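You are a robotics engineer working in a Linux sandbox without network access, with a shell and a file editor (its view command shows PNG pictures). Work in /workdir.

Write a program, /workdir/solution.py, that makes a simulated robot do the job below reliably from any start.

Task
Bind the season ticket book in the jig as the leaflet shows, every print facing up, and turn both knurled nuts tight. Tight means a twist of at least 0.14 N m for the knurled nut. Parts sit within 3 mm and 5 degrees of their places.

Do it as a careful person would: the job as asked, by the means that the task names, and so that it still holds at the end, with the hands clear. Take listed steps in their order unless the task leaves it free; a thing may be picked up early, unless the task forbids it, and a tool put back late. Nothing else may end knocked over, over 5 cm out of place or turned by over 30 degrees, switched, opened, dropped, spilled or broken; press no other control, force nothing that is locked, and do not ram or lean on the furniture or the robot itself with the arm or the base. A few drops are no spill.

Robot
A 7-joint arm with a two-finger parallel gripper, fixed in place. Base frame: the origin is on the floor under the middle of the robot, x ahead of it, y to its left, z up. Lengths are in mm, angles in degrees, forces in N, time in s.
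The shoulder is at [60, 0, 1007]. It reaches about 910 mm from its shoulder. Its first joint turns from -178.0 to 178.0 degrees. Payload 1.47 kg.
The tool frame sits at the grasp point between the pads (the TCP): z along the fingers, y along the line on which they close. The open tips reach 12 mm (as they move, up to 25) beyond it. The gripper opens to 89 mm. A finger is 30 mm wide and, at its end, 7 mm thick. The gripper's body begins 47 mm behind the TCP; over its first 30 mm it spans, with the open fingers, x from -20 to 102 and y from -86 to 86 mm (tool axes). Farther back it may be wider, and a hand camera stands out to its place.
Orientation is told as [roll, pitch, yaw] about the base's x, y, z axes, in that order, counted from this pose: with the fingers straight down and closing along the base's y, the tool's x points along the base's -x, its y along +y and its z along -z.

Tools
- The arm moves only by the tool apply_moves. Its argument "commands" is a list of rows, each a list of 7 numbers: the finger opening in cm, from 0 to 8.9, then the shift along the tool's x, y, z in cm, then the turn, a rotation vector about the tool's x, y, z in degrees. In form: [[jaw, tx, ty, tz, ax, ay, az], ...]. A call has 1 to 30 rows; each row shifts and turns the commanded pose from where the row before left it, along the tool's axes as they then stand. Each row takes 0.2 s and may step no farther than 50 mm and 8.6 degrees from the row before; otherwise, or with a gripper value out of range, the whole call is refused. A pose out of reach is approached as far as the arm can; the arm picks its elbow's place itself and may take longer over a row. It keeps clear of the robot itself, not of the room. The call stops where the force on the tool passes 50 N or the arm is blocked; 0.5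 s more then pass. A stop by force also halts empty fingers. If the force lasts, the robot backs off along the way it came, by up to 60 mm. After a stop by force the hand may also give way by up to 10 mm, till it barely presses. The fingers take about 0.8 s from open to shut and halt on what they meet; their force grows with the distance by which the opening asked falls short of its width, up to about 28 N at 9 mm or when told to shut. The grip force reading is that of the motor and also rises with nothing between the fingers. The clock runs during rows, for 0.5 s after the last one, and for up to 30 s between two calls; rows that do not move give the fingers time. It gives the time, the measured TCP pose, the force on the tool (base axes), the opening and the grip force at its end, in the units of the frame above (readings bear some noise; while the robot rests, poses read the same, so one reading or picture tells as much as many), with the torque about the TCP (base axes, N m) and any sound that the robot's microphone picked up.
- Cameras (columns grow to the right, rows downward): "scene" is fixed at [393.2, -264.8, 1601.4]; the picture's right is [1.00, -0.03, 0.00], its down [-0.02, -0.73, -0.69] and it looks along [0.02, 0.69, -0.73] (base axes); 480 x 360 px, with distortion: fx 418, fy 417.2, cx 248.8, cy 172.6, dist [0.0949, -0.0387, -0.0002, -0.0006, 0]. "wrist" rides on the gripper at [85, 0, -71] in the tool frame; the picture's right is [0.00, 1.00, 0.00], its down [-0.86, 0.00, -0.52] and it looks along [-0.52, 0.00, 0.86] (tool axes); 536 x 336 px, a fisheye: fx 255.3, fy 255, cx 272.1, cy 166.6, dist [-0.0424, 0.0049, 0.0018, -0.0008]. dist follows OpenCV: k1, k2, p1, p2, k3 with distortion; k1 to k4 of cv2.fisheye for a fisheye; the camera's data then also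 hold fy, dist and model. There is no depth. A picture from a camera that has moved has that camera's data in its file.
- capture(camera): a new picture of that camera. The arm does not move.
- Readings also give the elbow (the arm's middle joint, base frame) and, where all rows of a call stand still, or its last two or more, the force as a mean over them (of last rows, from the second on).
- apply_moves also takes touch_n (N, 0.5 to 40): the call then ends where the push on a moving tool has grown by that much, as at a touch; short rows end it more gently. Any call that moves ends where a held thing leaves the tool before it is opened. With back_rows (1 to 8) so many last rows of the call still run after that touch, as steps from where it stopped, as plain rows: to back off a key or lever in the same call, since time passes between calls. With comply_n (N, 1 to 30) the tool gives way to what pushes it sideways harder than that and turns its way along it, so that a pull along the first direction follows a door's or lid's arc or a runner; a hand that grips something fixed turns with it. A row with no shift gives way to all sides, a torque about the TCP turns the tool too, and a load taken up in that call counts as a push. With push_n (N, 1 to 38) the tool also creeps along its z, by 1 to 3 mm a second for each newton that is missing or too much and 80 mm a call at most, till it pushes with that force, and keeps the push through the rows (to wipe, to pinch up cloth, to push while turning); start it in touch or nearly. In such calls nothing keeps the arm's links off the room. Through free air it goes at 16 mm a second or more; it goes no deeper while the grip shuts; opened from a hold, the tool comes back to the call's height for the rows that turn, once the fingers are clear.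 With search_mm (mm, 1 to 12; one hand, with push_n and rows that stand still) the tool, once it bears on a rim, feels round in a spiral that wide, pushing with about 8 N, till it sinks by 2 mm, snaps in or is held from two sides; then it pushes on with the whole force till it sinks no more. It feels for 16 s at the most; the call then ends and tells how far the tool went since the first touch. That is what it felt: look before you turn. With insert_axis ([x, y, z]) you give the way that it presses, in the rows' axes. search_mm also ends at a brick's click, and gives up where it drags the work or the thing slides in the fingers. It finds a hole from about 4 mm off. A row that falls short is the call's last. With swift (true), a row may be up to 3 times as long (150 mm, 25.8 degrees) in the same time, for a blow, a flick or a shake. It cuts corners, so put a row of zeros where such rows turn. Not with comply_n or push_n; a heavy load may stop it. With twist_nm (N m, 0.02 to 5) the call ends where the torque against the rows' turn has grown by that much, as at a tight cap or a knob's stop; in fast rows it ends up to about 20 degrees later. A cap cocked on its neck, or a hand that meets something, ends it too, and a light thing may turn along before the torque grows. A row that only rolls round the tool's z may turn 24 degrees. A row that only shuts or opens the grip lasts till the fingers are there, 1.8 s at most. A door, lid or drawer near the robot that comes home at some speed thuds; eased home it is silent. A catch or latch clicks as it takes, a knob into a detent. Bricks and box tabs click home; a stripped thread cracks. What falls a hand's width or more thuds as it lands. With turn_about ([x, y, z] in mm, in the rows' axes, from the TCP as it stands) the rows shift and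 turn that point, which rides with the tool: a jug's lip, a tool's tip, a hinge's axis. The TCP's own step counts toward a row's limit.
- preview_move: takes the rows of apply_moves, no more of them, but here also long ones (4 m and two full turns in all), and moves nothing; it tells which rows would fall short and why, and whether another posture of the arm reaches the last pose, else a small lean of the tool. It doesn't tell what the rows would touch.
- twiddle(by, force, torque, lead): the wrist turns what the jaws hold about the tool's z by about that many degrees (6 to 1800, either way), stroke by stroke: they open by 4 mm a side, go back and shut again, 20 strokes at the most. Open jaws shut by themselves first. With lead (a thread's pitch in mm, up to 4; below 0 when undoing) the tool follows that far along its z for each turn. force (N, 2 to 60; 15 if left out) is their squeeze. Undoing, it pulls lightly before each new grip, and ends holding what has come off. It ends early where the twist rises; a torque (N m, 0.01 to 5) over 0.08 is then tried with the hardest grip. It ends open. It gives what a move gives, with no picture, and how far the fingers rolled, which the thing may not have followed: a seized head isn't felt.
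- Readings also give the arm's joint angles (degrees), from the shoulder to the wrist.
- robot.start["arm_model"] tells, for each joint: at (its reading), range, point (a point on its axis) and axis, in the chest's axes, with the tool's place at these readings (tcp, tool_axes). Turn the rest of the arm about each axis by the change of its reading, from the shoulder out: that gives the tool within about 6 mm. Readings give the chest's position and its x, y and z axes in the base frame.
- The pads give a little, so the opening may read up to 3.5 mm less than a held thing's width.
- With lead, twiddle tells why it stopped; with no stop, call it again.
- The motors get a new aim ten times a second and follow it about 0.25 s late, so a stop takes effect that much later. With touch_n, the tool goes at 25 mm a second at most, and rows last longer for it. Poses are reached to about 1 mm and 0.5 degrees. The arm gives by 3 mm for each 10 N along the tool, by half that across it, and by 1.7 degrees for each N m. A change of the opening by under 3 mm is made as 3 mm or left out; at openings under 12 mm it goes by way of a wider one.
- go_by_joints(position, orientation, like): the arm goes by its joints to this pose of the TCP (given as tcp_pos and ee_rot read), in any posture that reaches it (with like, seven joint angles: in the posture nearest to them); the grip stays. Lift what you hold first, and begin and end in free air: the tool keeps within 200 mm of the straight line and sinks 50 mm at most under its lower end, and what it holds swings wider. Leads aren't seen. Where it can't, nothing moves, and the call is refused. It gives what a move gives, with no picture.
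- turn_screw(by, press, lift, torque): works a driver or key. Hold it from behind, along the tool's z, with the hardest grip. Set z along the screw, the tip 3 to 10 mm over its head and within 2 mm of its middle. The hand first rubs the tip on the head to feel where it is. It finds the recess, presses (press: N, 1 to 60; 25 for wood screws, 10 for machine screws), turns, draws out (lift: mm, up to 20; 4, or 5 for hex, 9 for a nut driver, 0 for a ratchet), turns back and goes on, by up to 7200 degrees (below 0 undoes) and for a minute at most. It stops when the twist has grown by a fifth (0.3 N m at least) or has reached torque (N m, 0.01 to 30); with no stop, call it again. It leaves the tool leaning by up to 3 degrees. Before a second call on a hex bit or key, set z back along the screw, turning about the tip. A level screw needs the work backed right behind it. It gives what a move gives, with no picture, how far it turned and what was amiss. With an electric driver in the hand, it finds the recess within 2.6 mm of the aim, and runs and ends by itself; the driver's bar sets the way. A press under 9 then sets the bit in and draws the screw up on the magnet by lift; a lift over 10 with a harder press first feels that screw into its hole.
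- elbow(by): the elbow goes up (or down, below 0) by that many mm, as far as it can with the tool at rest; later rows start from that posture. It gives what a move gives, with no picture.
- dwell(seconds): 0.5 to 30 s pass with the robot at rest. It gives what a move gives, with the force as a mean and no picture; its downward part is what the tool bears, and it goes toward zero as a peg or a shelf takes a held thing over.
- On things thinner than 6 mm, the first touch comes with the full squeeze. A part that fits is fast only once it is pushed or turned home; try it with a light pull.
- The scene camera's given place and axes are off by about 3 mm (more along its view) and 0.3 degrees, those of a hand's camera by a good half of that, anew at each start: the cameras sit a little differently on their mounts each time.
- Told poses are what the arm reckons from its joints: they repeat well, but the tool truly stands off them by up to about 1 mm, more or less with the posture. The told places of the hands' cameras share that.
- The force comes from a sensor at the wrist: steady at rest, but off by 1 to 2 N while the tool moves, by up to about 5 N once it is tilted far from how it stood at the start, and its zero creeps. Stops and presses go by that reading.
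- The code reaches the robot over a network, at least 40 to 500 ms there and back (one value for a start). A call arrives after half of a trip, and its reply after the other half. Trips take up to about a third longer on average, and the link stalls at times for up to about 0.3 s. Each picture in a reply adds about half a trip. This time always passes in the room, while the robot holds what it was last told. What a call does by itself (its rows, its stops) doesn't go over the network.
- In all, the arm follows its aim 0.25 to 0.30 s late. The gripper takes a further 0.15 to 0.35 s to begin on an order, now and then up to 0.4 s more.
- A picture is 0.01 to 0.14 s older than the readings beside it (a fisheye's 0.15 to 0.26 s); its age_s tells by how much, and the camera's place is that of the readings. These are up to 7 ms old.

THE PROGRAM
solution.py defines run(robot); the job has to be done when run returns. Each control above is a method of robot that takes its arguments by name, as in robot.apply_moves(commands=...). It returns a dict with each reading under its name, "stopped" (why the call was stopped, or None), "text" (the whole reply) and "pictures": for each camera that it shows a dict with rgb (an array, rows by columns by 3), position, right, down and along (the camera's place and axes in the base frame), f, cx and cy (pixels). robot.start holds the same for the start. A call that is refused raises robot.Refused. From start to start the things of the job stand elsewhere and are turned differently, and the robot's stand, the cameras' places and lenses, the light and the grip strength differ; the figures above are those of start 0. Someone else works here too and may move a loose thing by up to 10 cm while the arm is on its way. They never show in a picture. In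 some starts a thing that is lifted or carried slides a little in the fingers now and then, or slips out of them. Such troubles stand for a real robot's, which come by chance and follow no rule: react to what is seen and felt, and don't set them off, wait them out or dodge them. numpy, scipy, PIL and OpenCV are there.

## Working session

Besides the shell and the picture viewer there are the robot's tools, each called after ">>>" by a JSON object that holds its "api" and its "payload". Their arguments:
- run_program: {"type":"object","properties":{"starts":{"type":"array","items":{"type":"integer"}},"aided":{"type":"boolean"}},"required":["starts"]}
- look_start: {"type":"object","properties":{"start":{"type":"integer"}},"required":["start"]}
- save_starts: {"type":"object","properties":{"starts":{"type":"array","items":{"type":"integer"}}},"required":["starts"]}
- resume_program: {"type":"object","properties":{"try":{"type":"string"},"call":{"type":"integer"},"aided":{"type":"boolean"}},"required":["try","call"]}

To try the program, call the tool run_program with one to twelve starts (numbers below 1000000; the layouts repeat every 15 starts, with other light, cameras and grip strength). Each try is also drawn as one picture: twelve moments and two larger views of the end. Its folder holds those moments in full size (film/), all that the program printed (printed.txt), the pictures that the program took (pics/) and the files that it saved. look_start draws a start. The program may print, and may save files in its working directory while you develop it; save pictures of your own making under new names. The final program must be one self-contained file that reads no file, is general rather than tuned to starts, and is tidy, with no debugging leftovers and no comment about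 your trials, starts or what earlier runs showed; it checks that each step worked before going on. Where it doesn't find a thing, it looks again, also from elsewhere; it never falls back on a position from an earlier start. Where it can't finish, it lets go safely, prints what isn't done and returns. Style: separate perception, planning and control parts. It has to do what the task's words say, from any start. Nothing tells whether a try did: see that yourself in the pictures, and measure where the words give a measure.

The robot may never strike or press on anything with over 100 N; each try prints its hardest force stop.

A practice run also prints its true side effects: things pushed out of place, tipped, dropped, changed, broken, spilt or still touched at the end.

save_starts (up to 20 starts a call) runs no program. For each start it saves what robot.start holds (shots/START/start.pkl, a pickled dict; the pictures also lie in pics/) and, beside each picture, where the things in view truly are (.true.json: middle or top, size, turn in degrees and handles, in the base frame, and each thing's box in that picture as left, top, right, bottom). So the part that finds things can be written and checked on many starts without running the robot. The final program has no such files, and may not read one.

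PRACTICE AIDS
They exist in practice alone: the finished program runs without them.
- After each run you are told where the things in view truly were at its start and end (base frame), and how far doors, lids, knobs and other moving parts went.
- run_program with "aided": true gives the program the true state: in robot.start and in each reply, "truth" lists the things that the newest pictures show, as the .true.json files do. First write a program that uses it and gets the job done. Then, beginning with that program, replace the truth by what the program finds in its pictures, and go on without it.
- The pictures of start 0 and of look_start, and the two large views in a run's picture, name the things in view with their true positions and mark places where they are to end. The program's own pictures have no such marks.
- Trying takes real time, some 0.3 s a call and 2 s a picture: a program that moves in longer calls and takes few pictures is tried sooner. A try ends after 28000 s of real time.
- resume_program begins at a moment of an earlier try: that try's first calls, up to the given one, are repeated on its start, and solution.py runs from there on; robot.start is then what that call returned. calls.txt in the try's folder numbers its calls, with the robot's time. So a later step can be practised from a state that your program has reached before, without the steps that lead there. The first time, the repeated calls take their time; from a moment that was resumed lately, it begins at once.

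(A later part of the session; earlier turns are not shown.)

```bash
cd /workdir; sed -n 1,480p solution.py
```

```text
"""Bind the season ticket book: back cover into the jig, the sheets and the strap onto its posts, two nuts on top.

The file has four parts: geometry, perception, planning and control. Lengths are in mm, angles in degrees, and a
pose is a 4 x 4 matrix. The frame of a sheet, a cover or the strap lies on its top face, midway between its holes
(or posts), with x along its length and y towards the bound edge.
"""
from collections import namedtuple
from contextlib import suppress
from copy import copy
from itertools import islice

import cv2
import numpy as np
from scipy.spatial.transform import Rotation


# ---------------------------------------------------------------------------------------------------------------
# Geometry
# ---------------------------------------------------------------------------------------------------------------

FINGERS_DOWN = np.diag([-1.0, 1.0, -1.0, 1.0])


def shift(x=0.0, y=0.0, z=0.0):
    pose = np.eye(4)
    pose[:3, 3] = x, y, z
    return pose


def turn(x=0.0, y=0.0, z=0.0):
    """Pose that turns by the given rotation vector."""
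    pose = np.eye(4)
    pose[:3, :3] = Rotation.from_rotvec([x, y, z], degrees=True).as_matrix()
    return pose


def nudge(step):
    """Pose made of three shifts and a rotation vector."""
    return shift(*step[:3]) @ turn(*step[3:6])


def difference(a, b):
    """The step that leads from pose a to pose b, in the axes of a."""
    between = inverse(a) @ b
    return np.r_[between[:3, 3], Rotation.from_matrix(between[:3, :3]).as_rotvec(degrees=True)]


def near(a, b, distance, angle=180.0):
    step = difference(a, b)
    return np.linalg.norm(step[:3]) < distance and np.linalg.norm(step[3:]) < angle


def inverse(pose):
    result = np.eye(4)
    result[:3, :3] = pose[:3, :3].T
    result[:3, 3] = -pose[:3, :3].T @ pose[:3, 3]
    return result


def transform(pose, points):
    return np.asarray(points, float) @ pose[:3, :3].T + pose[:3, 3]


def place(pose):
    return pose[:3, 3].copy()


def heading(pose):
    return float(np.degrees(np.arctan2(pose[1, 0], pose[0, 0])))


def slope(pose):
    """Angle between the pose's z and the vertical."""
    return float(np.degrees(np.arccos(min(1.0, abs(pose[2, 2])))))


def level(pose):
    return shift(*place(pose)) @ turn(z=heading(pose))


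def moved_to(pose, point):
    return shift(*point - place(pose)) @ pose


def raised(pose, by):
    return shift(z=by) @ pose


def at_height(pose, z):
    return raised(pose, z - pose[2, 3])


def wrap(angle):
    return (angle + 180.0) % 360.0 - 180.0


def unit(vectors):
    return vectors / (np.linalg.norm(vectors, axis=-1, keepdims=True) + 1e-9)


# ---------------------------------------------------------------------------------------------------------------
# The kit and the hand
# ---------------------------------------------------------------------------------------------------------------

Part = namedtuple("Part", "name colour thickness printed length front back tab",
                  defaults=(False, 140.0, -42.0, 10.0, 0))

BRASS, RED, BLACK = (165, 120, 35), (125, 38, 42), (34, 35, 39)
BACK_COVER = Part("back cover", RED, 3.0)
STRAP = Part("binding strap", BRASS, 3.0, False, 131.4, -8.7, 8.7)
NUT = Part("knurled nut", BRASS, 11.0, False, 20.0, -10.0, 10.0)
SHEETS = (Part("green ticket pad", (130, 188, 152), 6.0, True),
          Part("orange ticket pad", (220, 153, 80), 6.0, True),
          Part("blue ticket pad", (128, 175, 222), 6.0, True),
          Part("black divider", BLACK, 2.0, tab=1),
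          Part("pink ticket pad", (223, 169, 188), 6.0, True),
          Part("yellow ticket pad", (222, 208, 108), 6.0, True),
          Part("purple ticket pad", (165, 134, 192), 6.0, True),
          Part("white divider", (225, 223, 222), 2.0, tab=-1),
          Part("front cover", RED, 3.0, True),
          STRAP)
PADS = [part for part in SHEETS if part.name.endswith("pad")]

POST_X, POST_RADIUS, POST_HEIGHT, THREAD_PITCH = 45.0, 3.0, 56.5, 1.0
HOLE_RADIUS, NUT_RADIUS, NUT_BORE = 3.6, 10.0, 3.1
TABLE, RIB_HEIGHT, JIG_FLOOR, JIG_WALL = 740.0, 15.0, 12.0, 7.0
JIG_HEIGHT = TABLE + JIG_FLOOR
JIG_BASE = np.array([95.0, 42.0])
SEAT = shift(y=16.0, z=BACK_COVER.thickness)


def width(part):
    return part.back - part.front


def grip_width(part):
    return 2 * POST_RADIUS if part is BACK_COVER else width(part)


def middle(part):
    """From a part's frame to the middle of its top face."""
    return shift(y=(part.front + part.back) / 2)


def underside(part, pose):
    """Height of the middle of a part's lower face."""
    return (pose @ middle(part) @ shift(z=-part.thickness))[2, 3]


def on_ribs(part, pose):
    return slope(pose) < 3.0 and abs(underside(part, pose) - TABLE - RIB_HEIGHT) < 3.0


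def book_box(stack):
    """The low and the high corner, in the jig's frame, of a book with a stack of this height on its back cover."""
    return np.array([-70.0, -26.0, 0.0]), np.array([70.0, 26.0, SEAT[2, 3] + stack])


def reversed_pose(part, pose):
    """The pose of a part that covers the same ground the other way round."""
    return pose @ middle(part) @ turn(z=180) @ inverse(middle(part))


SHOULDER = np.array([60.0, 0.0, 1007.0])
LENS_CIRCLE = 262.0
FULL_OPENING = 89.0
CAMERA_BOX = ((0, -45, -110), (104, 45, -44))


def tip_depth(opening):
    """How far the finger tips reach beyond the TCP."""
    return float(np.interp(opening, [0, 12, 20, 30, 40, 52, 60, 70, 80, 89],
                           [24.5, 25.2, 25.2, 24.8, 24.0, 22.6, 21.1, 18.8, 15.8, 12.4]))


def hand_boxes(opening, pad=1.5):
    """Boxes in the tool frame that hold the fingers, their links and the palm."""
    half, tip = opening / 2, tip_depth(opening)
    boxes = [((-26, -54, -150), (26 + pad, 54, -46 + pad))]
    sections = ((half, half + 7, tip - 11, tip, 15), (half, half + 14, tip - 52, tip - 10, 16),
                (half - 3, half + 30, tip - 75, tip - 42, 16))
    for inner, outer, top, bottom, breadth in sections:
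        for side in (-1, 1):
            low, high = sorted((side * (inner - pad), side * (outer + pad)))
            boxes.append(((-breadth - pad, low, top), (breadth + pad, high, bottom + pad)))
    return boxes


# ---------------------------------------------------------------------------------------------------------------
# Perception
# ---------------------------------------------------------------------------------------------------------------


class View:
    """A picture of the hand's fisheye camera, with the tool's pose and the fingers' opening as it was taken."""

    def __init__(self, picture, tool, mount, opening):
        self.image = np.asarray(picture["rgb"], np.float32)
        self.toned = tones(cv2.GaussianBlur(self.image, (0, 0), 0.6))
        self.focal = np.array([picture["f"], picture["fy"]], float)
        self.centre = np.array([picture["cx"], picture["cy"]], float)
        self.dist = np.asarray(picture["dist"], float)
        self.tool, self.pose, self.opening = tool, tool @ mount, opening

    def project(self, points):
        q, k = transform(inverse(self.pose), points), self.dist
        radius = np.hypot(q[..., 0], q[..., 1]) + 1e-9
        angle = np.arctan2(radius, q[..., 2])
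        square = angle * angle
        bent = angle * (1 + square * (k[0] + square * (k[1] + square * (k[2] + square * k[3]))))
        return q[..., :2] * (bent / radius)[..., None] * self.focal + self.centre

    def sample(self, pixels):
        return look_up(self.image, pixels, cv2.INTER_CUBIC)

    def tones(self, pixels):
        return look_up(self.toned, pixels, cv2.INTER_LINEAR)

    def shows(self, points, margin=3):
        """Which points lie in the picture and are not hidden by the hand."""
        pixels = self.project(points)
        rows, columns = self.image.shape[:2]
        inside = ((pixels >= margin) & (pixels <= [columns - 1 - margin, rows - 1 - margin])).all(-1)
        inside &= np.linalg.norm(pixels - self.centre, axis=-1) < LENS_CIRCLE - margin
        if self.opening is not None:
            to_tool = inverse(self.tool)
            eye = transform(to_tool, place(self.pose))
            inside &= ~hidden(eye, transform(to_tool, points), hand_boxes(self.opening))
        return inside

    def plan(self, pose, size, pitch):
        """The picture as it lies on the xy plane of a pose: colours, which cells show, and the cells' places."""
        xs, ys = (np.arange(-(n // 2), n // 2 + 1) * pitch for n in np.int32(np.array(size) / pitch))
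        points = transform(pose, np.stack(np.meshgrid(xs, ys, [0.0]), -1)[:, :, 0])
        return np.clip(self.sample(self.project(points)), 0, 255), self.shows(points), points


def look_up(image, pixels, interpolation):
    flat = np.asarray(pixels, np.float32).reshape(-1, pixels.shape[-2], 2)
    values = cv2.remap(image, flat, None, interpolation, borderMode=cv2.BORDER_REPLICATE)
    return values.reshape(pixels.shape[:-1] + (3,))


def tones(colours):
    """Colours on a scale on which steps between dark ones count for more."""
    return np.float32(np.sqrt(np.maximum(colours, 0) + 4.0) * 22.0)


def camera_pose(picture):
    left, _, right = np.linalg.svd(np.array([picture["right"], picture["down"], picture["along"]], float).T)
    pose = shift(*picture["position"])
    pose[:3, :3] = left @ right
    return pose


def hidden(eye, points, boxes):
    """Which points a set of axis-aligned boxes, each (low corner, high corner), hides from the eye."""
    ray = points - eye
    ray = np.where(np.abs(ray) < 1e-6, 1e-6, ray)
    result = np.zeros(points.shape[:-1], bool)
    for low, high in boxes:
        a, b = (np.array(low) - eye) / ray, (np.array(high) - eye) / ray
        enter, leave = np.minimum(a, b).max(-1), np.maximum(a, b).min(-1)
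        result |= (enter < leave) & (leave > 0) & (enter < 1)
    return result


SAMPLES = 5
Outline = namedtuple("Outline", "points along out depth")
Fit = namedtuple("Fit", "pose support score")


def edge(start, end, out, depth=0.0, length=12.0):
    """A straight edge in pieces of about the given length. Depth is that of a wall below it."""
    start, way = np.array(start, float), np.subtract(end, start)
    count = max(1, int(round(np.linalg.norm(way) / length)))
    points = start + np.linspace(0, 1, count * SAMPLES).reshape(count, SAMPLES, 1) * way
    return Outline(points, np.broadcast_to(unit(way), points.shape),
                   np.broadcast_to(unit(np.array(out, float)), points.shape), np.full(count, depth))


def straight(start, end, depth=0.0, length=12.0, trim=2.0):
    """The edge of a level face that lies to the left of the way from start to end, without its very corners."""
    along = unit(np.subtract(end, start))
    return edge(start + trim * along, end - trim * along, np.cross(along, [0, 0, 1.0]), depth, length)


def ring(centre, radius, depth=0.0, hole=False, count=8, about=None):
    """A level circle, or the half of it that lies about a direction."""
    angles = (np.arange(count * SAMPLES).reshape(count, SAMPLES) + 0.5) * 2 * np.pi / (count * SAMPLES)
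    if about is not None:
        angles = np.arctan2(about[1], about[0]) + (angles - np.pi) / 2
    radial = np.stack([np.cos(angles), np.sin(angles), 0 * angles], -1)
    return Outline(centre + radius * radial, np.cross([0, 0, 1.0], radial), -radial if hole else radial,
                   np.full(count, depth))


def joined(outlines):
    return Outline(*map(np.concatenate, zip(*outlines)))


def chosen(outline, which):
    return Outline(*(a[which] for a in outline))


def polygon(corners, **options):
    corners = [np.array([x, y, 0.0]) for x, y in corners]
    return joined(straight(a, b, **options) for a, b in zip(corners, corners[1:] + corners[:1]))


def in_picture(view, pose, outline):
    """An outline's pixels, its outward normals there, and how many pixels wide the wall below each piece shows."""
    pixels, along, out, foot = (view.project(transform(pose, outline.points + step)) for step in
                                (0, 0.1 * outline.along, 0.1 * outline.out, -outline.depth[:, None, None] * [0, 0, 1]))
    normals = unit((along - pixels)[..., ::-1] * [1, -1])
    normals *= np.sign((normals * (out - pixels)).sum(-1, keepdims=True))
    return pixels, normals, np.maximum(((foot - pixels) * normals).sum(-1).mean(1), 0)


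def trace(view, pose, shape):
    """The pieces of a shape's outline that a view shows: their pixels, normals and vagueness, how the pixels move
    with each freedom of the pose, and the share of the outline that they are. A wide wall shows its foot as well."""
    outline = shape(transform(inverse(pose), place(view.pose)))
    wall = in_picture(view, pose, outline)[2]
    wide, drop = wall > 3, outline.depth[:, None, None] * [0, 0, 1]
    tops = outline._replace(points=outline.points - 0.5 * drop * ((wall > 0) & ~wide)[:, None, None])
    feet = outline._replace(points=outline.points - drop)
    outline = joined([tops, chosen(feet, wide)])
    vague = np.r_[np.where(wide, 1.0, wall), np.ones(wide.sum())]
    pixels, normals, _ = in_picture(view, pose, outline)
    rates = np.stack([view.project(transform(pose @ nudge(step), outline.points)) - pixels
                      for step in 0.01 * np.eye(6)], -1) / 0.01
    shown = view.shows(transform(pose, outline.points)).all(1)
    return pixels[shown], normals[shown], vague[shown], rates[shown], shown.mean()


def contrast(view, pixels, normals, span):
    """How well the colours on the two sides of outline points differ, from 0 to 1."""
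    rise = np.linalg.norm(view.tones(pixels + span * normals) - view.tones(pixels - span * normals), axis=-1)
    return (rise / (rise + 30.0)).mean(-1)


def roam(view, pose, shape, slack, random):
    """Draw ever closer clouds of poses, and give the one whose outline lies best on edges."""
    spread = np.diag(np.square(slack))
    for _ in range(8):
        pixels, normals, _, rates, share = trace(view, pose, shape)
        if share < 0.2:
            break
        pixels, normals, rates = (a[:, 1::2].reshape(-1, *a.shape[2:]) for a in (pixels, normals, rates))
        steps = random.multivariate_normal(np.zeros(6), spread, 400)
        moves = np.einsum("pij,sj->spi", rates, steps)
        span = np.clip(0.5 * (moves * normals).sum(-1).std(), 1.0, 6.0)
        best = steps[np.argsort(-contrast(view, pixels + moves, normals, span))[:25]]
        pose, spread = pose @ nudge(best.mean(0)), 0.8 * np.cov(best.T) + 0.2 * spread
    return pose


def find_edges(view, pixels, normals, reach):
    """For each piece of an outline: how far outward (in pixels) an edge lies, and how strong it is."""
    offsets = np.arange(-reach - 1.0, reach + 1.01, 0.25)
    profile = view.sample(pixels[:, :, None] + offsets[:, None] * normals[:, :, None]).mean(1)
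    rise = np.linalg.norm(profile[:, 6:] - profile[:, :-6], axis=-1)
    offsets = offsets[3:-3]
    peaks = (rise[:, 1:-1] >= rise[:, 2:]) & (rise[:, 1:-1] > rise[:, :-2])
    best = (peaks * rise[:, 1:-1] / (1 + (offsets[1:-1] / reach) ** 2)).argmax(1) + 1
    before, height, after = (rise[np.arange(len(rise)), best + i] for i in (-1, 0, 1))
    fine = np.clip(0.125 * (after - before) / np.maximum(2 * height - before - after, 1e-6), -0.25, 0.25)
    return offsets[best] + fine, height * peaks.any(1)


def refine(view, pose, shape, expected, slack):
    """Pull a shape onto the nearest edges. A seventh unknown takes up the spread of bright areas into dark ones."""
    slack, bias = np.r_[slack, 0.25], 0.0
    for reach in (3.0, 2.0, 1.5):
        pixels, normals, vague, rates, share = trace(view, pose, shape)
        if share < 0.2:
            return Fit(pose, 0.0, 0.0)
        offsets, strength = find_edges(view, pixels, normals, reach)
        weights = (strength > 6) / (0.12 + 4.0 / np.maximum(strength, 1.0) + 0.3 * vague)
        across = np.c_[np.einsum("spij,spi->sj", rates, normals) / SAMPLES, np.ones(len(offsets))]
        step = robust_step(across, offsets - bias, weights, np.r_[difference(expected, pose), bias], slack, reach)
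        misses = offsets - bias - across @ step
        pose, bias = pose @ nudge(step), bias + step[6]
    support = np.mean((weights > 0) & (np.abs(misses) < 0.6 + 0.3 * vague)) * min(1.0, 2 * share)
    sharpness = contrast(view, pixels + rates @ step[:6], normals, 1.0).mean()
    return Fit(pose, support, support + sharpness - 0.002 * np.sum((difference(expected, pose) / slack[:6]) ** 2))


def robust_step(rates, gaps, weights, drift, slack, reach):
    """Least squares step that closes the gaps and gives little weight to those which disagree with the rest."""
    step = np.zeros(rates.shape[1])
    for tolerance in np.geomspace(reach, max(0.4, reach / 5), 6):
        share = weights ** 2 / (1 + ((gaps - rates @ step) / tolerance) ** 2) ** 2
        step = np.linalg.solve(rates.T * share @ rates + np.diag(slack ** -2.0),
                               rates.T * share @ gaps - drift / slack ** 2)
    return step


def fit(view, expected, shape, slack, tries=4, possible=lambda pose: True):
    """The best fit of a shape to a view. Slack tells how far each of the six freedoms may be off what is expected."""
    random = np.random.default_rng(int(view.image.sum()))
    starts = [expected] + [roam(view, expected, shape, slack, random) for _ in range(tries)]
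    fits = [refine(view, start, shape, expected, slack) for start in starts]
    return max((f for f in fits if possible(f.pose)), key=lambda f: f.score, default=Fit(expected, 0.0, 0.0))


def face_outline(part):
    x, front, back = part.length / 2, part.front, part.back
    tab = [(part.tab * a, front - b) for a, b in ((25, 0), (25, 7), (65, 7), (65, 0))][::part.tab] if part.tab else []
    return polygon([(-x, front), *tab, (x, front), (x, back), (-x, back)], depth=part.thickness)


def flanks(eye, axis, radius, low, high):
    """The two upright lines that bound a cylinder as seen from the eye."""
    across = np.cross(unit((axis - eye) * [1, 1, 0]), [0, 0, 1.0])
    return joined(edge(axis + out * radius + [0, 0, low], axis + out * radius + [0, 0, high], out, length=5.0)
                  for out in (across, -across))


def post_outline(eye, x):
    """The sides of a post's thread and the far rim of its tip."""
    foot, top = np.array([x, 0, 0]), POST_HEIGHT - 0.7
    return joined([flanks(eye, foot, POST_RADIUS, top - 15.0, top),
                   ring(foot + [0, 0, top], POST_RADIUS, count=4, about=foot - eye)])


def posts_shape(eye):
    return joined(post_outline(eye, x) for x in (-POST_X, POST_X))


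def hole_outline(eye, x, depth):
    """A hole's rim, and what shows of its lower rim."""
    centre = np.array([x, 0, 0])
    lower = ring(centre - [0, 0, depth], HOLE_RADIUS, hole=True)
    through = lower.points + (eye - lower.points) * depth / (eye[2] + depth)
    shown = np.linalg.norm(through - centre, axis=-1).mean(1) < HOLE_RADIUS - 0.6
    return joined([ring(centre, HOLE_RADIUS, hole=True), chosen(lower, shown)])


def shape_of(part):
    """A part's shape: a function that gives its outline as seen from an eye."""
    if part is NUT:
        rings = [ring((0, 0, -1), NUT_RADIUS, NUT.thickness - 2, count=12), ring((0, 0, 0), NUT_BORE, hole=True)]
        return lambda eye: joined([*rings, flanks(eye, np.zeros(3), NUT_RADIUS, 1.5 - NUT.thickness, -1.5)])
    face = face_outline(part)
    if part is BACK_COVER:
        return lambda eye: joined([face, posts_shape(eye)])
    return lambda eye: joined([face] + [hole_outline(eye, x, part.thickness) for x in (-POST_X, POST_X)])


def jig_shape(eye=None):
    """The label and the outer edges of the walls and the base. The frame lies in the middle of the pocket's floor."""
    label = polygon([(-30, 30), (30, 30), (30, 40), (-30, 40)], trim=1.0)
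    ends = [edge((x, 31, 0), (x, 39, 0), (x, 0, 0), length=3.0) for x in (-30, 30)]
    base = polygon([(-94.7, -41.7), (94.7, -41.7), (94.7, 41.7), (-94.7, 41.7)], depth=JIG_FLOOR, length=20.0)
    walls = []
    for side in (-1, 1):
        corners = [(side * x, side * y, JIG_WALL)
                   for x, y in ((40, -28), (40, -34.7), (82.7, -34.7), (82.7, 34.7), (40, 34.7), (40, 28))]
        walls += [straight(a, b, trim=1.0) for a, b in zip(corners, corners[1:])]
    return joined([label, *ends, base, *walls])


def finger_shape(opening):
    """The edges of the wide open fingers that the hand's camera sees against the background, in the tool frame."""
    edges = []
    for side in (-1, 1):
        y = side * (opening / 2 + np.array([7.6, 8.45, 0.75, 0.2, 3.5, 6.0]))
        edges += [edge((15, y[0], -2), (15, y[0], 8), (0, side, 0), length=5.0),
                  edge((15, y[1], -22), (15, y[1], -8), (0, side, 0), length=5.0),
                  edge((-12, y[2], 11), (11, y[2], 11), (0, -side, 0), length=5.0),
                  edge((-14, y[3], -14), (-14, y[3], 8), (0, -side, 0), length=5.0),
                  edge((15, y[4], 10.1), (15, y[5], 10.1), (0, 0, 1))]
    outline = joined(edges)
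    return lambda eye: outline


Lead = namedtuple("Lead", "score pose view")
```

```bash
cd /workdir; sed -n 481,940p solution.py
```

```text
def colour_misfit(seen, colour):
    """How badly colours fit a part's colour, under unknown exposure and with channels that may be burnt out."""
    gap = np.log((np.clip(seen, 0, 255) + 15.0) / (np.array(colour) + 15.0))
    valid = seen < 250
    count = valid.sum(-1, keepdims=True)
    gain = np.where(count > 0, (gap * valid).sum(-1, keepdims=True) / np.maximum(count, 1), gap.max(-1, keepdims=True))
    rest = np.where(valid, gap - gain, np.maximum(gap - gain, 0))
    vivid = np.log(max(colour) + 15.0) - np.log(min(colour) + 15.0)
    return (rest ** 2).sum(-1) / (0.09 + 0.11 * vivid) ** 2 + (gain[..., 0] / 0.55) ** 2


def likeness(seen, colour):
    return 1 / (1 + (colour_misfit(seen, colour) / 3.0) ** 2)


def edge_field(colours, shown):
    """Strength and direction of the edges in a plan, as the cosine and sine of the doubled angle."""
    gx, gy = (cv2.Sobel(tones(colours), cv2.CV_32F, *order, scale=0.25) for order in ((1, 0), (0, 1)))
    xx, xy, yy = (gx * gx).sum(-1), (gx * gy).sum(-1), (gy * gy).sum(-1)
    size = np.sqrt(xx + yy)
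    weight = cv2.erode(np.float32(shown), np.ones((3, 3))) / ((size + 1.0) * (size + 25.0))
    return [(xx - yy) * weight, 2 * xy * weight]


def ground(view, height):
    """The level plane at a height below a hand camera, and the size of what the camera sees of it."""
    span = 2.0 * (view.pose[2, 3] - height) + 200.0
    return at_height(level(view.pose), height), (span, span * 0.8)


def slopes(jig, stack):
    """Planes, and their sizes, on which a part may rest that has fallen on the jig: the book's top and its flanks."""
    corner = book_box(stack)[1] + 3.0
    yield jig @ shift(z=corner[2]), (260.0, 200.0)
    for direction in (0, 90, 180, 270):
        for tilt in (18, 36, 54):
            rim = shift(x=corner[direction // 90 % 2], z=min(corner[2], 30.0) if tilt > 45 else corner[2])
            yield jig @ turn(z=direction) @ rim @ turn(y=tilt), (260.0, 260.0)


def detect(view, outline, plane, headings, pitch, colour=None, count=3):
    """Poses on a plane at which an outline best matches the edges and the colour in a view."""
    colours, shown, points = view.plan(*plane, pitch)
    fields = edge_field(colours, shown) + ([likeness(colours, colour) * shown] if colour else [])
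    fields = [cv2.GaussianBlur(np.float32(field), (0, 0), 0.8) for field in fields]
    flat, out = outline.points.reshape(-1, 3), outline.out.reshape(-1, 3)
    half = int((np.linalg.norm(flat, axis=1).max() + 5.0) / pitch) + 1
    scores = []
    for angle in headings:
        doubled = 2 * (np.arctan2(out[:, 1], out[:, 0]) + np.radians(angle))
        kernels = np.zeros((3, 2 * half + 1, 2 * half + 1), np.float32)
        for layer, offset, value in ((0, 0, np.cos(doubled)), (1, 0, np.sin(doubled)), (2, -4, 1.0), (2, 5, -1.0)):
            cells = np.int32(np.round(transform(turn(z=angle), flat + offset * out) / pitch)) + half
            np.add.at(kernels[layer], (cells[:, 1], cells[:, 0]), value / len(flat))
        scores.append(sum(cv2.filter2D(f, -1, k, borderType=cv2.BORDER_CONSTANT) for f, k in zip(fields, kernels)))
    best, which = np.max(scores, 0), np.argmax(scores, 0)
    peaks = sorted(zip(*np.nonzero((best >= cv2.dilate(best, np.ones((9, 9)))) & (best > 0.2))), key=lambda c: -best[c])
    return [Lead(best[cell], moved_to(plane[0], points[cell]) @ turn(z=headings[which[cell]]), view)
            for cell in peaks[:count]]


def rectangle(part):
    x, y = part.length / 2, width(part) / 2
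    return polygon([(-x, -y), (x, -y), (x, y), (-x, y)], length=10.0)


def hue(colour):
    red, green, blue = colour
    return np.degrees(np.arctan2(np.sqrt(3.0) * (green - blue), 2.0 * red - green - blue))


def mismatch(view, part, pose):
    """How unlike a part the middle of a face looks, by its colour and its print. From 1 on, it is something else."""
    colours, shown, _ = view.plan(pose @ middle(part), (min(64.0, part.length - 6), width(part) - 6), 1.0)
    if shown.mean() < 0.5:
        return np.inf
    detail = np.linalg.norm(tones(colours) - tones(cv2.medianBlur(np.uint8(colours), 13)), axis=-1)
    colour = np.median(colours[shown], 0)
    brightness = colour.mean() / np.percentile(view.image, 80)
    doubts = [colour_misfit(colour, part.colour) / 9.0]
    if part.printed:
        doubts.append(12.0 / max(np.percentile(detail[shown], 97), 1.0))
    elif part.colour != BRASS:
        doubts.append(np.percentile(detail[shown], 88) / 30.0)
    if part.colour == BLACK:
        doubts.append(brightness / 0.8)
    if part.colour == RED:
        doubts.append(abs(wrap(hue(colour) - hue(RED))) / 15.0)
    if part in PADS:
        gaps = {pad: abs(wrap(hue(pad.colour) - hue(colours[shown].mean(0)))) for pad in PADS}
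        doubts.append(gaps[part] / (gaps[part] + min(gaps[pad] for pad in PADS if pad is not part)) / 0.75)
        doubts.append((np.mean(part.colour) / 330.0 / brightness) ** 2)
    return float(max(doubts))


def leads_for(part, view, planes):
    """Where a view may show a part, on the table or on further planes, each place scored by outline and looks."""
    if part is NUT:
        outline, headings, pitch = shape_of(NUT)(np.array([1.0, 0, 300])), [0], 1.5
        planes = [ground(view, TABLE + 9.0)] + [(raised(pose, 6.0), size) for pose, size in planes[:1]]
    else:
        outline, headings, pitch = rectangle(part), np.arange(0, 180, 6), 3.0 if part is STRAP else 4.0
        planes = [ground(view, TABLE + RIB_HEIGHT), *planes]
    for plane in planes:
        if not faces(plane[0], view):
            continue
        for score, pose, _ in detect(view, outline, plane, headings, pitch, part.colour, 4):
            pose = pose @ inverse(middle(part))
            if score > 0.5 and above_table(part, pose, 12.0) and (doubt := mismatch(view, part, pose)) < 1.0:
                yield Lead(score - 0.5 * doubt - 0.1 * (plane is not planes[0]), pose, view)


def faces(pose, view):
    """Whether a camera looks on the top of something, and not at a flat angle."""
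    return unit(place(view.pose) - place(pose)) @ pose[:3, 2] > 0.5


def above_table(part, pose, margin):
    return transform(pose @ middle(part), rectangle(part).points)[..., 2].min() > TABLE + part.thickness - margin


def behind_book(view, pose, jig, stack):
    """Whether the book, with the nuts that may be on it, stands between a camera and the middle of a low thing."""
    low, high = book_box(stack)
    eye, spot = (transform(inverse(jig), place(p)) for p in (view.pose, pose))
    return spot[2] < high[2] - 10.0 and hidden(eye, spot, [(low, high + [0, 0, NUT.thickness])])


def along_sight(view, pose, height):
    """The pose that lies at another height on the same line of sight."""
    sight = place(pose) - place(view.pose)
    return shift(*sight * (height - pose[2, 3]) / sight[2]) @ pose


def either_way(part, pose):
    return [pose] if part in (NUT, STRAP) else [pose, reversed_pose(part, pose)]


def propped(view, part, pose):
    """Poses in which a part covers about the same piece of a view as at a pose, but leans with an edge on the table."""
    for lean in ((-40, 0), (-20, 0), (20, 0), (40, 0), (0, -15), (0, 15)):
        face = level(pose @ middle(part)) @ turn(*lean)
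        rise = face[2, 3] - transform(face, rectangle(part).points)[..., 2].min()
        yield along_sight(view, face, TABLE + part.thickness + rise) @ inverse(middle(part))


def lying(view, part, guess, doubt):
    """Fits of a part near a guess: level on the table, level on the ribs, and resting anyhow."""
    tilt, spin = (1.0, 0.01) if part is NUT else (6.0, 3.0)
    flat, free = np.array([doubt, doubt, 0.7, 0.4, 0.4, spin]), np.array([doubt, doubt, 5.0, tilt, tilt, spin])
    shape, ways = shape_of(part), either_way(part, guess)

    def possible(pose):
        return faces(pose, view) and above_table(part, pose, np.linalg.norm(place(view.pose) - place(pose)) / 35.0)

    def resting(poses):
        fits = [fit(view, pose, shape, free, 4, possible) for pose in poses]
        return [found._replace(score=found.score - 0.12) for found in fits]

    fits = resting(ways) + [fit(view, along_sight(view, level(pose), TABLE + height + part.thickness), shape, flat, 3)
                            for pose in ways for height in (0.0, RIB_HEIGHT)]
    if part is not NUT and max(found.score for found in fits) < 1.35:
        fits += resting(start for pose in ways for start in propped(view, part, pose))
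    return fits


def sharpness(view, pose, shape):
    pixels, normals, _, _, share = trace(view, pose, shape)
    return share * contrast(view, pixels, normals, 1.5).mean() if share else 0.0


def on_leaflet(part, pose, views, jig):
    """Whether a find may be a mere picture on the leaflets behind the jig: it is, unless two views agree on it."""
    spot = place(pose @ middle(part))
    behind = transform(inverse(jig), spot)[1]
    if not 100.0 < behind < 190.0:
        return behind > 100.0
    slack = np.array([1.5, 1.5, 1.0, 0.5, 0.5, 0.7])
    return sum(fit(view, pose, shape_of(part), slack, 1).score > 1.2 and mismatch(view, part, pose) < 1.0
               for view in views) < 2


def find(part, views, taken, jig, stack, fallen):
    """Yield the poses at which the views seem to show a part, the likeliest first, leaving out places that are taken.
    A part that may have fallen is also looked for on and against the book."""
    taken, planes = list(taken), list(slopes(jig, stack)) if fallen else []
    leads = [lead for view in views for lead in leads_for(part, view, planes)
             if not behind_book(view, lead.pose @ middle(part), jig, stack)]
    for _, pose, view in sorted(leads, key=lambda lead: -lead.score):
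        spot = place(pose @ middle(part))
        if all(np.linalg.norm((spot - other)[:2]) > 18.0 for other in taken):
            taken.append(spot)
            found = max(lying(view, part, pose, 3.0),
                        key=lambda f: f.score + sum(sharpness(other, f.pose, shape_of(part)) for other in views))
            if found.support > 0.5 and found.score > 1.1 and not on_leaflet(part, found.pose, views, jig):
                yield found.pose


def measure(view, part, guess):
    """The pose of a part that lies near a guess in a close view, or None."""
    found = max(lying(view, part, guess, 4.0), key=lambda f: f.score)
    return found.pose if found.support > 0.5 and found.score > 1.1 and mismatch(view, part, found.pose) < 1.0 else None


def measure_held(view, part, guess):
    """The pose of a held part, or None. It stays where it was gripped unless the view shows that it slid,
    which it doesn't do upward."""
    if part is BACK_COVER:
        slid = (2.0, 1.5, 3.0, 1.0, 3.0, 3.0)
    else:
        slid = (3.0, 0.6, 4.0, 2.0 if part is STRAP else 6.0, 3.0, 0.5)
    still = fit(view, guess, shape_of(part), np.minimum(slid, (0.5, 0.6, 0.5, 0.5, 0.5, 0.5)), 2)
    moved = fit(view, guess, shape_of(part), np.array(slid), 6, lambda pose: pose[2, 3] < guess[2, 3] + 2.5)
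    found = moved if moved.score > still.score + 0.05 else still
    return found.pose if found.support > 0.5 else None


def measure_posts(view, guess):
    """The back cover's pose by the tips of its posts, or None."""
    found = fit(view, guess, posts_shape, np.array([1.0, 1.0, 0.3, 0.01, 0.01, 0.8]))
    return at_height(found.pose, guess[2, 3]) if found.support > 0.5 else None


def measure_cover(view, seat):
    """The pose of the back cover if it lies within the jig's walls, or None."""
    found = fit(view, seat, shape_of(BACK_COVER), np.array([1.5, 1.5, 0.05, 0.01, 0.01, 1.5]))
    within = found.support > 0.5 and near(seat, found.pose, 4.5, 3.5)
    return at_height(level(found.pose), seat[2, 3]) if within else None


def find_jig(views):
    """The jig's pose by its best match in any view, or None."""
    leads = [lead for view in views
             for lead in detect(view, jig_shape(), ground(view, JIG_HEIGHT), np.arange(0, 360, 5), 3.0, count=1)]
    fits = [fit(view, pose, jig_shape, np.array([3.0, 3.0, 0.5, 0.01, 0.01, 3.0]))
            for _, pose, view in sorted(leads, key=lambda lead: -lead.score)[:3]]
    best = max(fits, key=lambda f: f.score, default=None)
    return best.pose if best and best.support > 0.6 else None


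def measure_jig(view, guess):
    """The jig's pose in a close view, or None."""
    found = fit(view, guess, jig_shape, np.array([2.0, 2.0, 0.5, 0.01, 0.01, 1.0]))
    return at_height(found.pose, JIG_HEIGHT) if found.support > 0.55 else None


def mount_error(view):
    """How far the hand's camera sits from its given place, by where the wide open fingers show."""
    bare = copy(view)
    bare.opening = None
    found = fit(bare, view.tool, finger_shape(view.opening), np.array([2.5, 2.5, 2.5, 0.01, 0.01, 0.01]))
    return difference(view.tool, found.pose)[:3]


# ---------------------------------------------------------------------------------------------------------------
# Planning
# ---------------------------------------------------------------------------------------------------------------

CARRY_HEIGHT = 855.0
LONGEST_STRETCH, WIDEST_SPIN = 642.0, 155.0
OVERHANG, FINGER_ROOM = 6.0, 32.0
LEANING, STEEPEST_GRASP = 6.0, 28.0
Grasp = namedtuple("Grasp", "tool jaw direct")


def bearing(pose):
    return float(np.degrees(np.arctan2(pose[1, 3] - SHOULDER[1], pose[0, 3] - SHOULDER[0])))


def wrist_spin(pose):
    """About the angle of the last joint at a tool pose."""
    return wrap(bearing(pose) - heading(pose))


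def stretch(pose):
    """Distance from the shoulder to the wrist that a tool pose asks for."""
    flange = place(pose) - 247.0 * pose[:3, 2] - SHOULDER
    along = flange @ pose[:3, 2]
    return float(np.hypot(along, np.sqrt(flange @ flange - along ** 2) - 76.0))


def reachable(pose):
    return max(stretch(pose), stretch(raised(pose, 60.0))) < LONGEST_STRETCH and abs(wrist_spin(pose)) < WIDEST_SPIN


def line(start, end, step):
    """Poses along the straight way from start to end, at most a step apart."""
    rotation = difference(start, end)[3:]
    way = place(end) - place(start)
    count = int(max(1, np.ceil(np.linalg.norm(way) / step), np.ceil(np.linalg.norm(rotation) / 8.0)))
    return [shift(*way * t) @ start @ turn(*rotation * t) for t in np.arange(1, count + 1) / count]


def swing(start, end, step=45.0):
    """Poses from start to end, turning the wrist the way that its range allows."""
    spin = wrist_spin(start), wrist_spin(end)
    yaw = bearing(start) - spin[0], bearing(start) + wrap(bearing(end) - bearing(start)) - spin[1]
    lean = [difference(turn(z=y) @ turn(x=180), shift(*-place(p)) @ p)[3:] for y, p in zip(yaw, (start, end))]
    way = place(end) - place(start)
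    count = int(max(1, np.ceil(np.linalg.norm(way) / step),
                    np.ceil(np.hypot(yaw[1] - yaw[0], np.linalg.norm(lean[1] - lean[0])) / 7.5)))
    return [shift(*place(start) + way * t) @ turn(z=yaw[0] + (yaw[1] - yaw[0]) * t) @ turn(x=180)
            @ turn(*lean[0] + (lean[1] - lean[0]) * t) for t in np.arange(1, count + 1) / count]


def route(start, end):
    """Up to carrying height, across, and down."""
    high = [at_height(pose, max(CARRY_HEIGHT, pose[2, 3])) for pose in (start, end)]
    return line(start, high[0], 25.0) + swing(*high) + line(high[1], end, 25.0)


def viewpoint(direction, radius, height=1045.0, lean=30.0):
    """A tool pose from which the hand's camera looks down on the table."""
    return shift(*SHOULDER[:2]) @ turn(z=direction) @ shift(x=radius, z=height) @ turn(x=180) @ turn(y=lean)


def overhang(part, pose, jig, stack):
    """How far the finger tips are to reach below a sheet: on the book, not as far as the next sheet."""
    x, y, z = transform(inverse(jig), place(pose @ middle(part)))
    gap = z - part.thickness - book_box(stack)[1][2]
    return float(np.clip(gap - 0.5, -0.5, OVERHANG)) if abs(x) < 85.0 and abs(y) < 10.0 else OVERHANG


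def sheet_grasps(part, below, pinch):
    """Grasps by the long edges. Those near an end, with the hand leaning, are for parts that lie far off.
    A pinch is for a thin sheet with no room under it: only the corners of leaning pads get low enough."""
    ends = [(49, lean) for lean in (8, 15, 22, 30, 38)]
    for offset, lean in [(0, 18), *ends[1:]] if pinch else [(0, 0), (0, 4), *ends]:
        for side in (1, -1):
            if offset and side == part.tab:
                continue
            corner = (15.0 if pinch else 7.5) * np.sin(np.radians(lean))
            tips = shift(x=side * offset, z=corner - part.thickness - below)
            hand = turn(z=90 - 90 * side) @ FINGERS_DOWN @ turn(y=lean) @ shift(z=-tip_depth(width(part) - 2))
            yield Grasp(middle(part) @ tips @ hand, width(part) + 12.0, lean < 5)


def cover_grasps():
    for side in (1, -1):
        yield Grasp(shift(x=side * POST_X, z=POST_HEIGHT - 8.0) @ turn(z=90 - 90 * side) @ FINGERS_DOWN, 40.0, True)


def nut_grasps(pose, jig):
    """Grasps from straight above, first those that keep the camera on the robot's side, away from the leaflets.
    Those with the edges of the pads are for a nut that lies close to the jig."""
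    hands = [turn(z=heading(jig) + angle) @ turn(x=180) for angle in range(0, 360, 30)]
    hands.sort(key=lambda hand: -abs(wrist_spin(moved_to(hand, place(pose)))))
    for offset in (0.0, 8.0, -8.0):
        for hand in hands:
            tool = turn(z=-heading(pose)) @ hand @ shift(x=offset, z=NUT.thickness - 2.0 - tip_depth(2 * NUT_RADIUS))
            yield Grasp(tool, 2 * NUT_RADIUS + 12.0, offset == 0)


def shortfall(part):
    """By how much the fingers may stop above their grasp and still hold a part."""
    return (0.0 if part is NUT else OVERHANG) + max(part.thickness / 2, 1.5)


def way_clear(part, pose, jig):
    """The level shift that draws a sheet off what it leans on, or else away from the jig."""
    outline = transform(inverse(jig) @ pose @ middle(part), rectangle(part).points).reshape(-1, 3)[:, :2]
    needs = np.r_[JIG_BASE - outline.min(0), JIG_BASE + outline.max(0)] + FINGER_ROOM
    outward = (jig[:3, 0], jig[:3, 1], -jig[:3, 0], -jig[:3, 1])[np.argmin(needs)]
    return (unit(pose[:3, 2] * [1, 1, 0]) if slope(pose) > LEANING else outward) * np.clip(needs.min(), 30.0, 60.0)


def touches(part, pose, way):
    """Places for the shut fingers on a sheet, to draw it along a way. They would slip down the face of a sheet that
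    leans, so there they first reach over its highest edge."""
    leans = slope(pose) > LEANING
    face, (x, y) = pose @ middle(part), np.array([part.length, width(part)]) / 2 + (4.0 if leans else -3.0)
    spots = transform(face, [(a * x, b * y, 0) for a in np.linspace(-1, 1, 11) for b in np.linspace(-1, 1, 31)])
    along = turn(z=np.degrees(np.arctan2(way[1], way[0])))
    for spot in sorted(spots, key=lambda p: np.tan(np.radians(LEANING)) * np.linalg.norm(p - place(face)) - p[2])[:99]:
        for angle, half_tip in ((0, 15.0), (180, 15.0), (90, 7.0), (270, 7.0)):
            tips = shift(*spot + unit(way) * half_tip * leans) @ along @ turn(z=angle) @ FINGERS_DOWN
            yield Grasp(inverse(pose) @ tips @ shift(z=-tip_depth(0.0)), 0.0, False)


def block(pose, xs, ys, zs):
    """Points that fill a box."""
    axes = (np.linspace(low, high, int((high - low) / 5) + 2) for low, high in (xs, ys, zs))
    return transform(pose, np.stack(np.meshgrid(*axes), -1).reshape(-1, 3))


def jig_points(jig, stack):
    """Points that stand for the jig and for the book in it, if there is one yet."""
    points = [block(jig, *zip(-JIG_BASE, JIG_BASE), (-JIG_FLOOR, 0))]
    points += [block(jig, ends, (-35, 35), (0, JIG_WALL)) for ends in ((-83, -40), (40, 83))]
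    if stack is not None:
        points.append(block(jig, *zip(*book_box(stack))))
        points += [block(jig @ SEAT, (x - 10, x + 10), (-10, 10), (0, POST_HEIGHT)) for x in (-POST_X, POST_X)]
    return np.concatenate(points)


def collides(tool, opening, points):
    local = transform(inverse(tool), points)
    return any(((local > low) & (local < high)).all(1).any() for low, high in [*hand_boxes(opening), CAMERA_BOX])


def hover(part, pose, grasp):
    """Where the tool waits and looks before it goes down to a grasp. Before a touch, it looks along the sheet."""
    if grasp.jaw:
        return raised(pose @ grasp.tool, 58.0 if part is BACK_COVER else 45.0)
    above = at_height(level(pose @ middle(part)), CARRY_HEIGHT - 10.0) @ FINGERS_DOWN
    return min(above, above @ turn(z=180), key=lambda tool: abs(wrist_spin(tool)))


def sort_out(grasps, part, pose, obstacles, lift=0.0):
    """Of the grasps that the arm can reach and hover over: those that are clear, if lifted, and those that are not."""
    grasps = [grasp for grasp in grasps if reachable(pose @ grasp.tool)
              and not collides(hover(part, pose, grasp), grasp.jaw, obstacles)]
    clashes = [collides(raised(pose @ grasp.tool, lift), grasp.jaw, obstacles) for grasp in grasps]
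    return ([grasp for grasp, clash in zip(grasps, clashes) if clash == kind] for kind in (False, True))


def grasps_of(part, pose, jig, stack):
    """The grasps in the order in which to try them. For a sheet that has come off its ribs they are of different
    kinds, and one of them is a mere touch with the shut fingers."""
    fixed = jig_points(jig, stack)
    if part not in SHEETS:
        clear, hemmed = sort_out(nut_grasps(pose, jig) if part is NUT else cover_grasps(), part, pose, fixed)
        return clear + hemmed
    table = block(at_height(level(pose), TABLE), (-90, 90), (-90, 60), (0, 0))
    pinch = part not in PADS and not on_ribs(part, pose)
    grasps = sheet_grasps(part, overhang(part, pose, jig, stack), pinch) if slope(pose) < STEEPEST_GRASP else []
    clear, hemmed = sort_out(grasps, part, pose, np.r_[fixed, table], shortfall(part))
    if on_ribs(part, pose) and clear:
        return clear[:2] + other_places(clear)
    free_touches, hemmed_touches = sort_out(touches(part, pose, way_clear(part, pose, jig)), part, pose, fixed)
    return clear[:1] + other_places(clear)[:1] + (free_touches + hemmed_touches)[:1] + hemmed[:1]


def other_places(grasps):
    """The grasps that take hold elsewhere than the first."""
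    return [grasp for grasp in grasps if abs(grasp.tool[0, 3] - grasps[0].tool[0, 3]) > 25.0]


# ---------------------------------------------------------------------------------------------------------------
# Control
# ---------------------------------------------------------------------------------------------------------------

ATTEMPTS = 8
TIGHT = 0.2
NUT_ENTRY, NUT_CLEARANCE = 2.3, 4.0


class Trouble(Exception):
    """A step has not worked out."""


class Arm:
    """Moves the tool to poses of the base frame and keeps track of the pose last commanded."""

    def __init__(self, robot):
        self.robot = robot
        self.aim = np.eye(4)
        self.read(robot.start)
        self.mount = inverse(self.pose) @ camera_pose(robot.start["pictures"]["wrist"])
```

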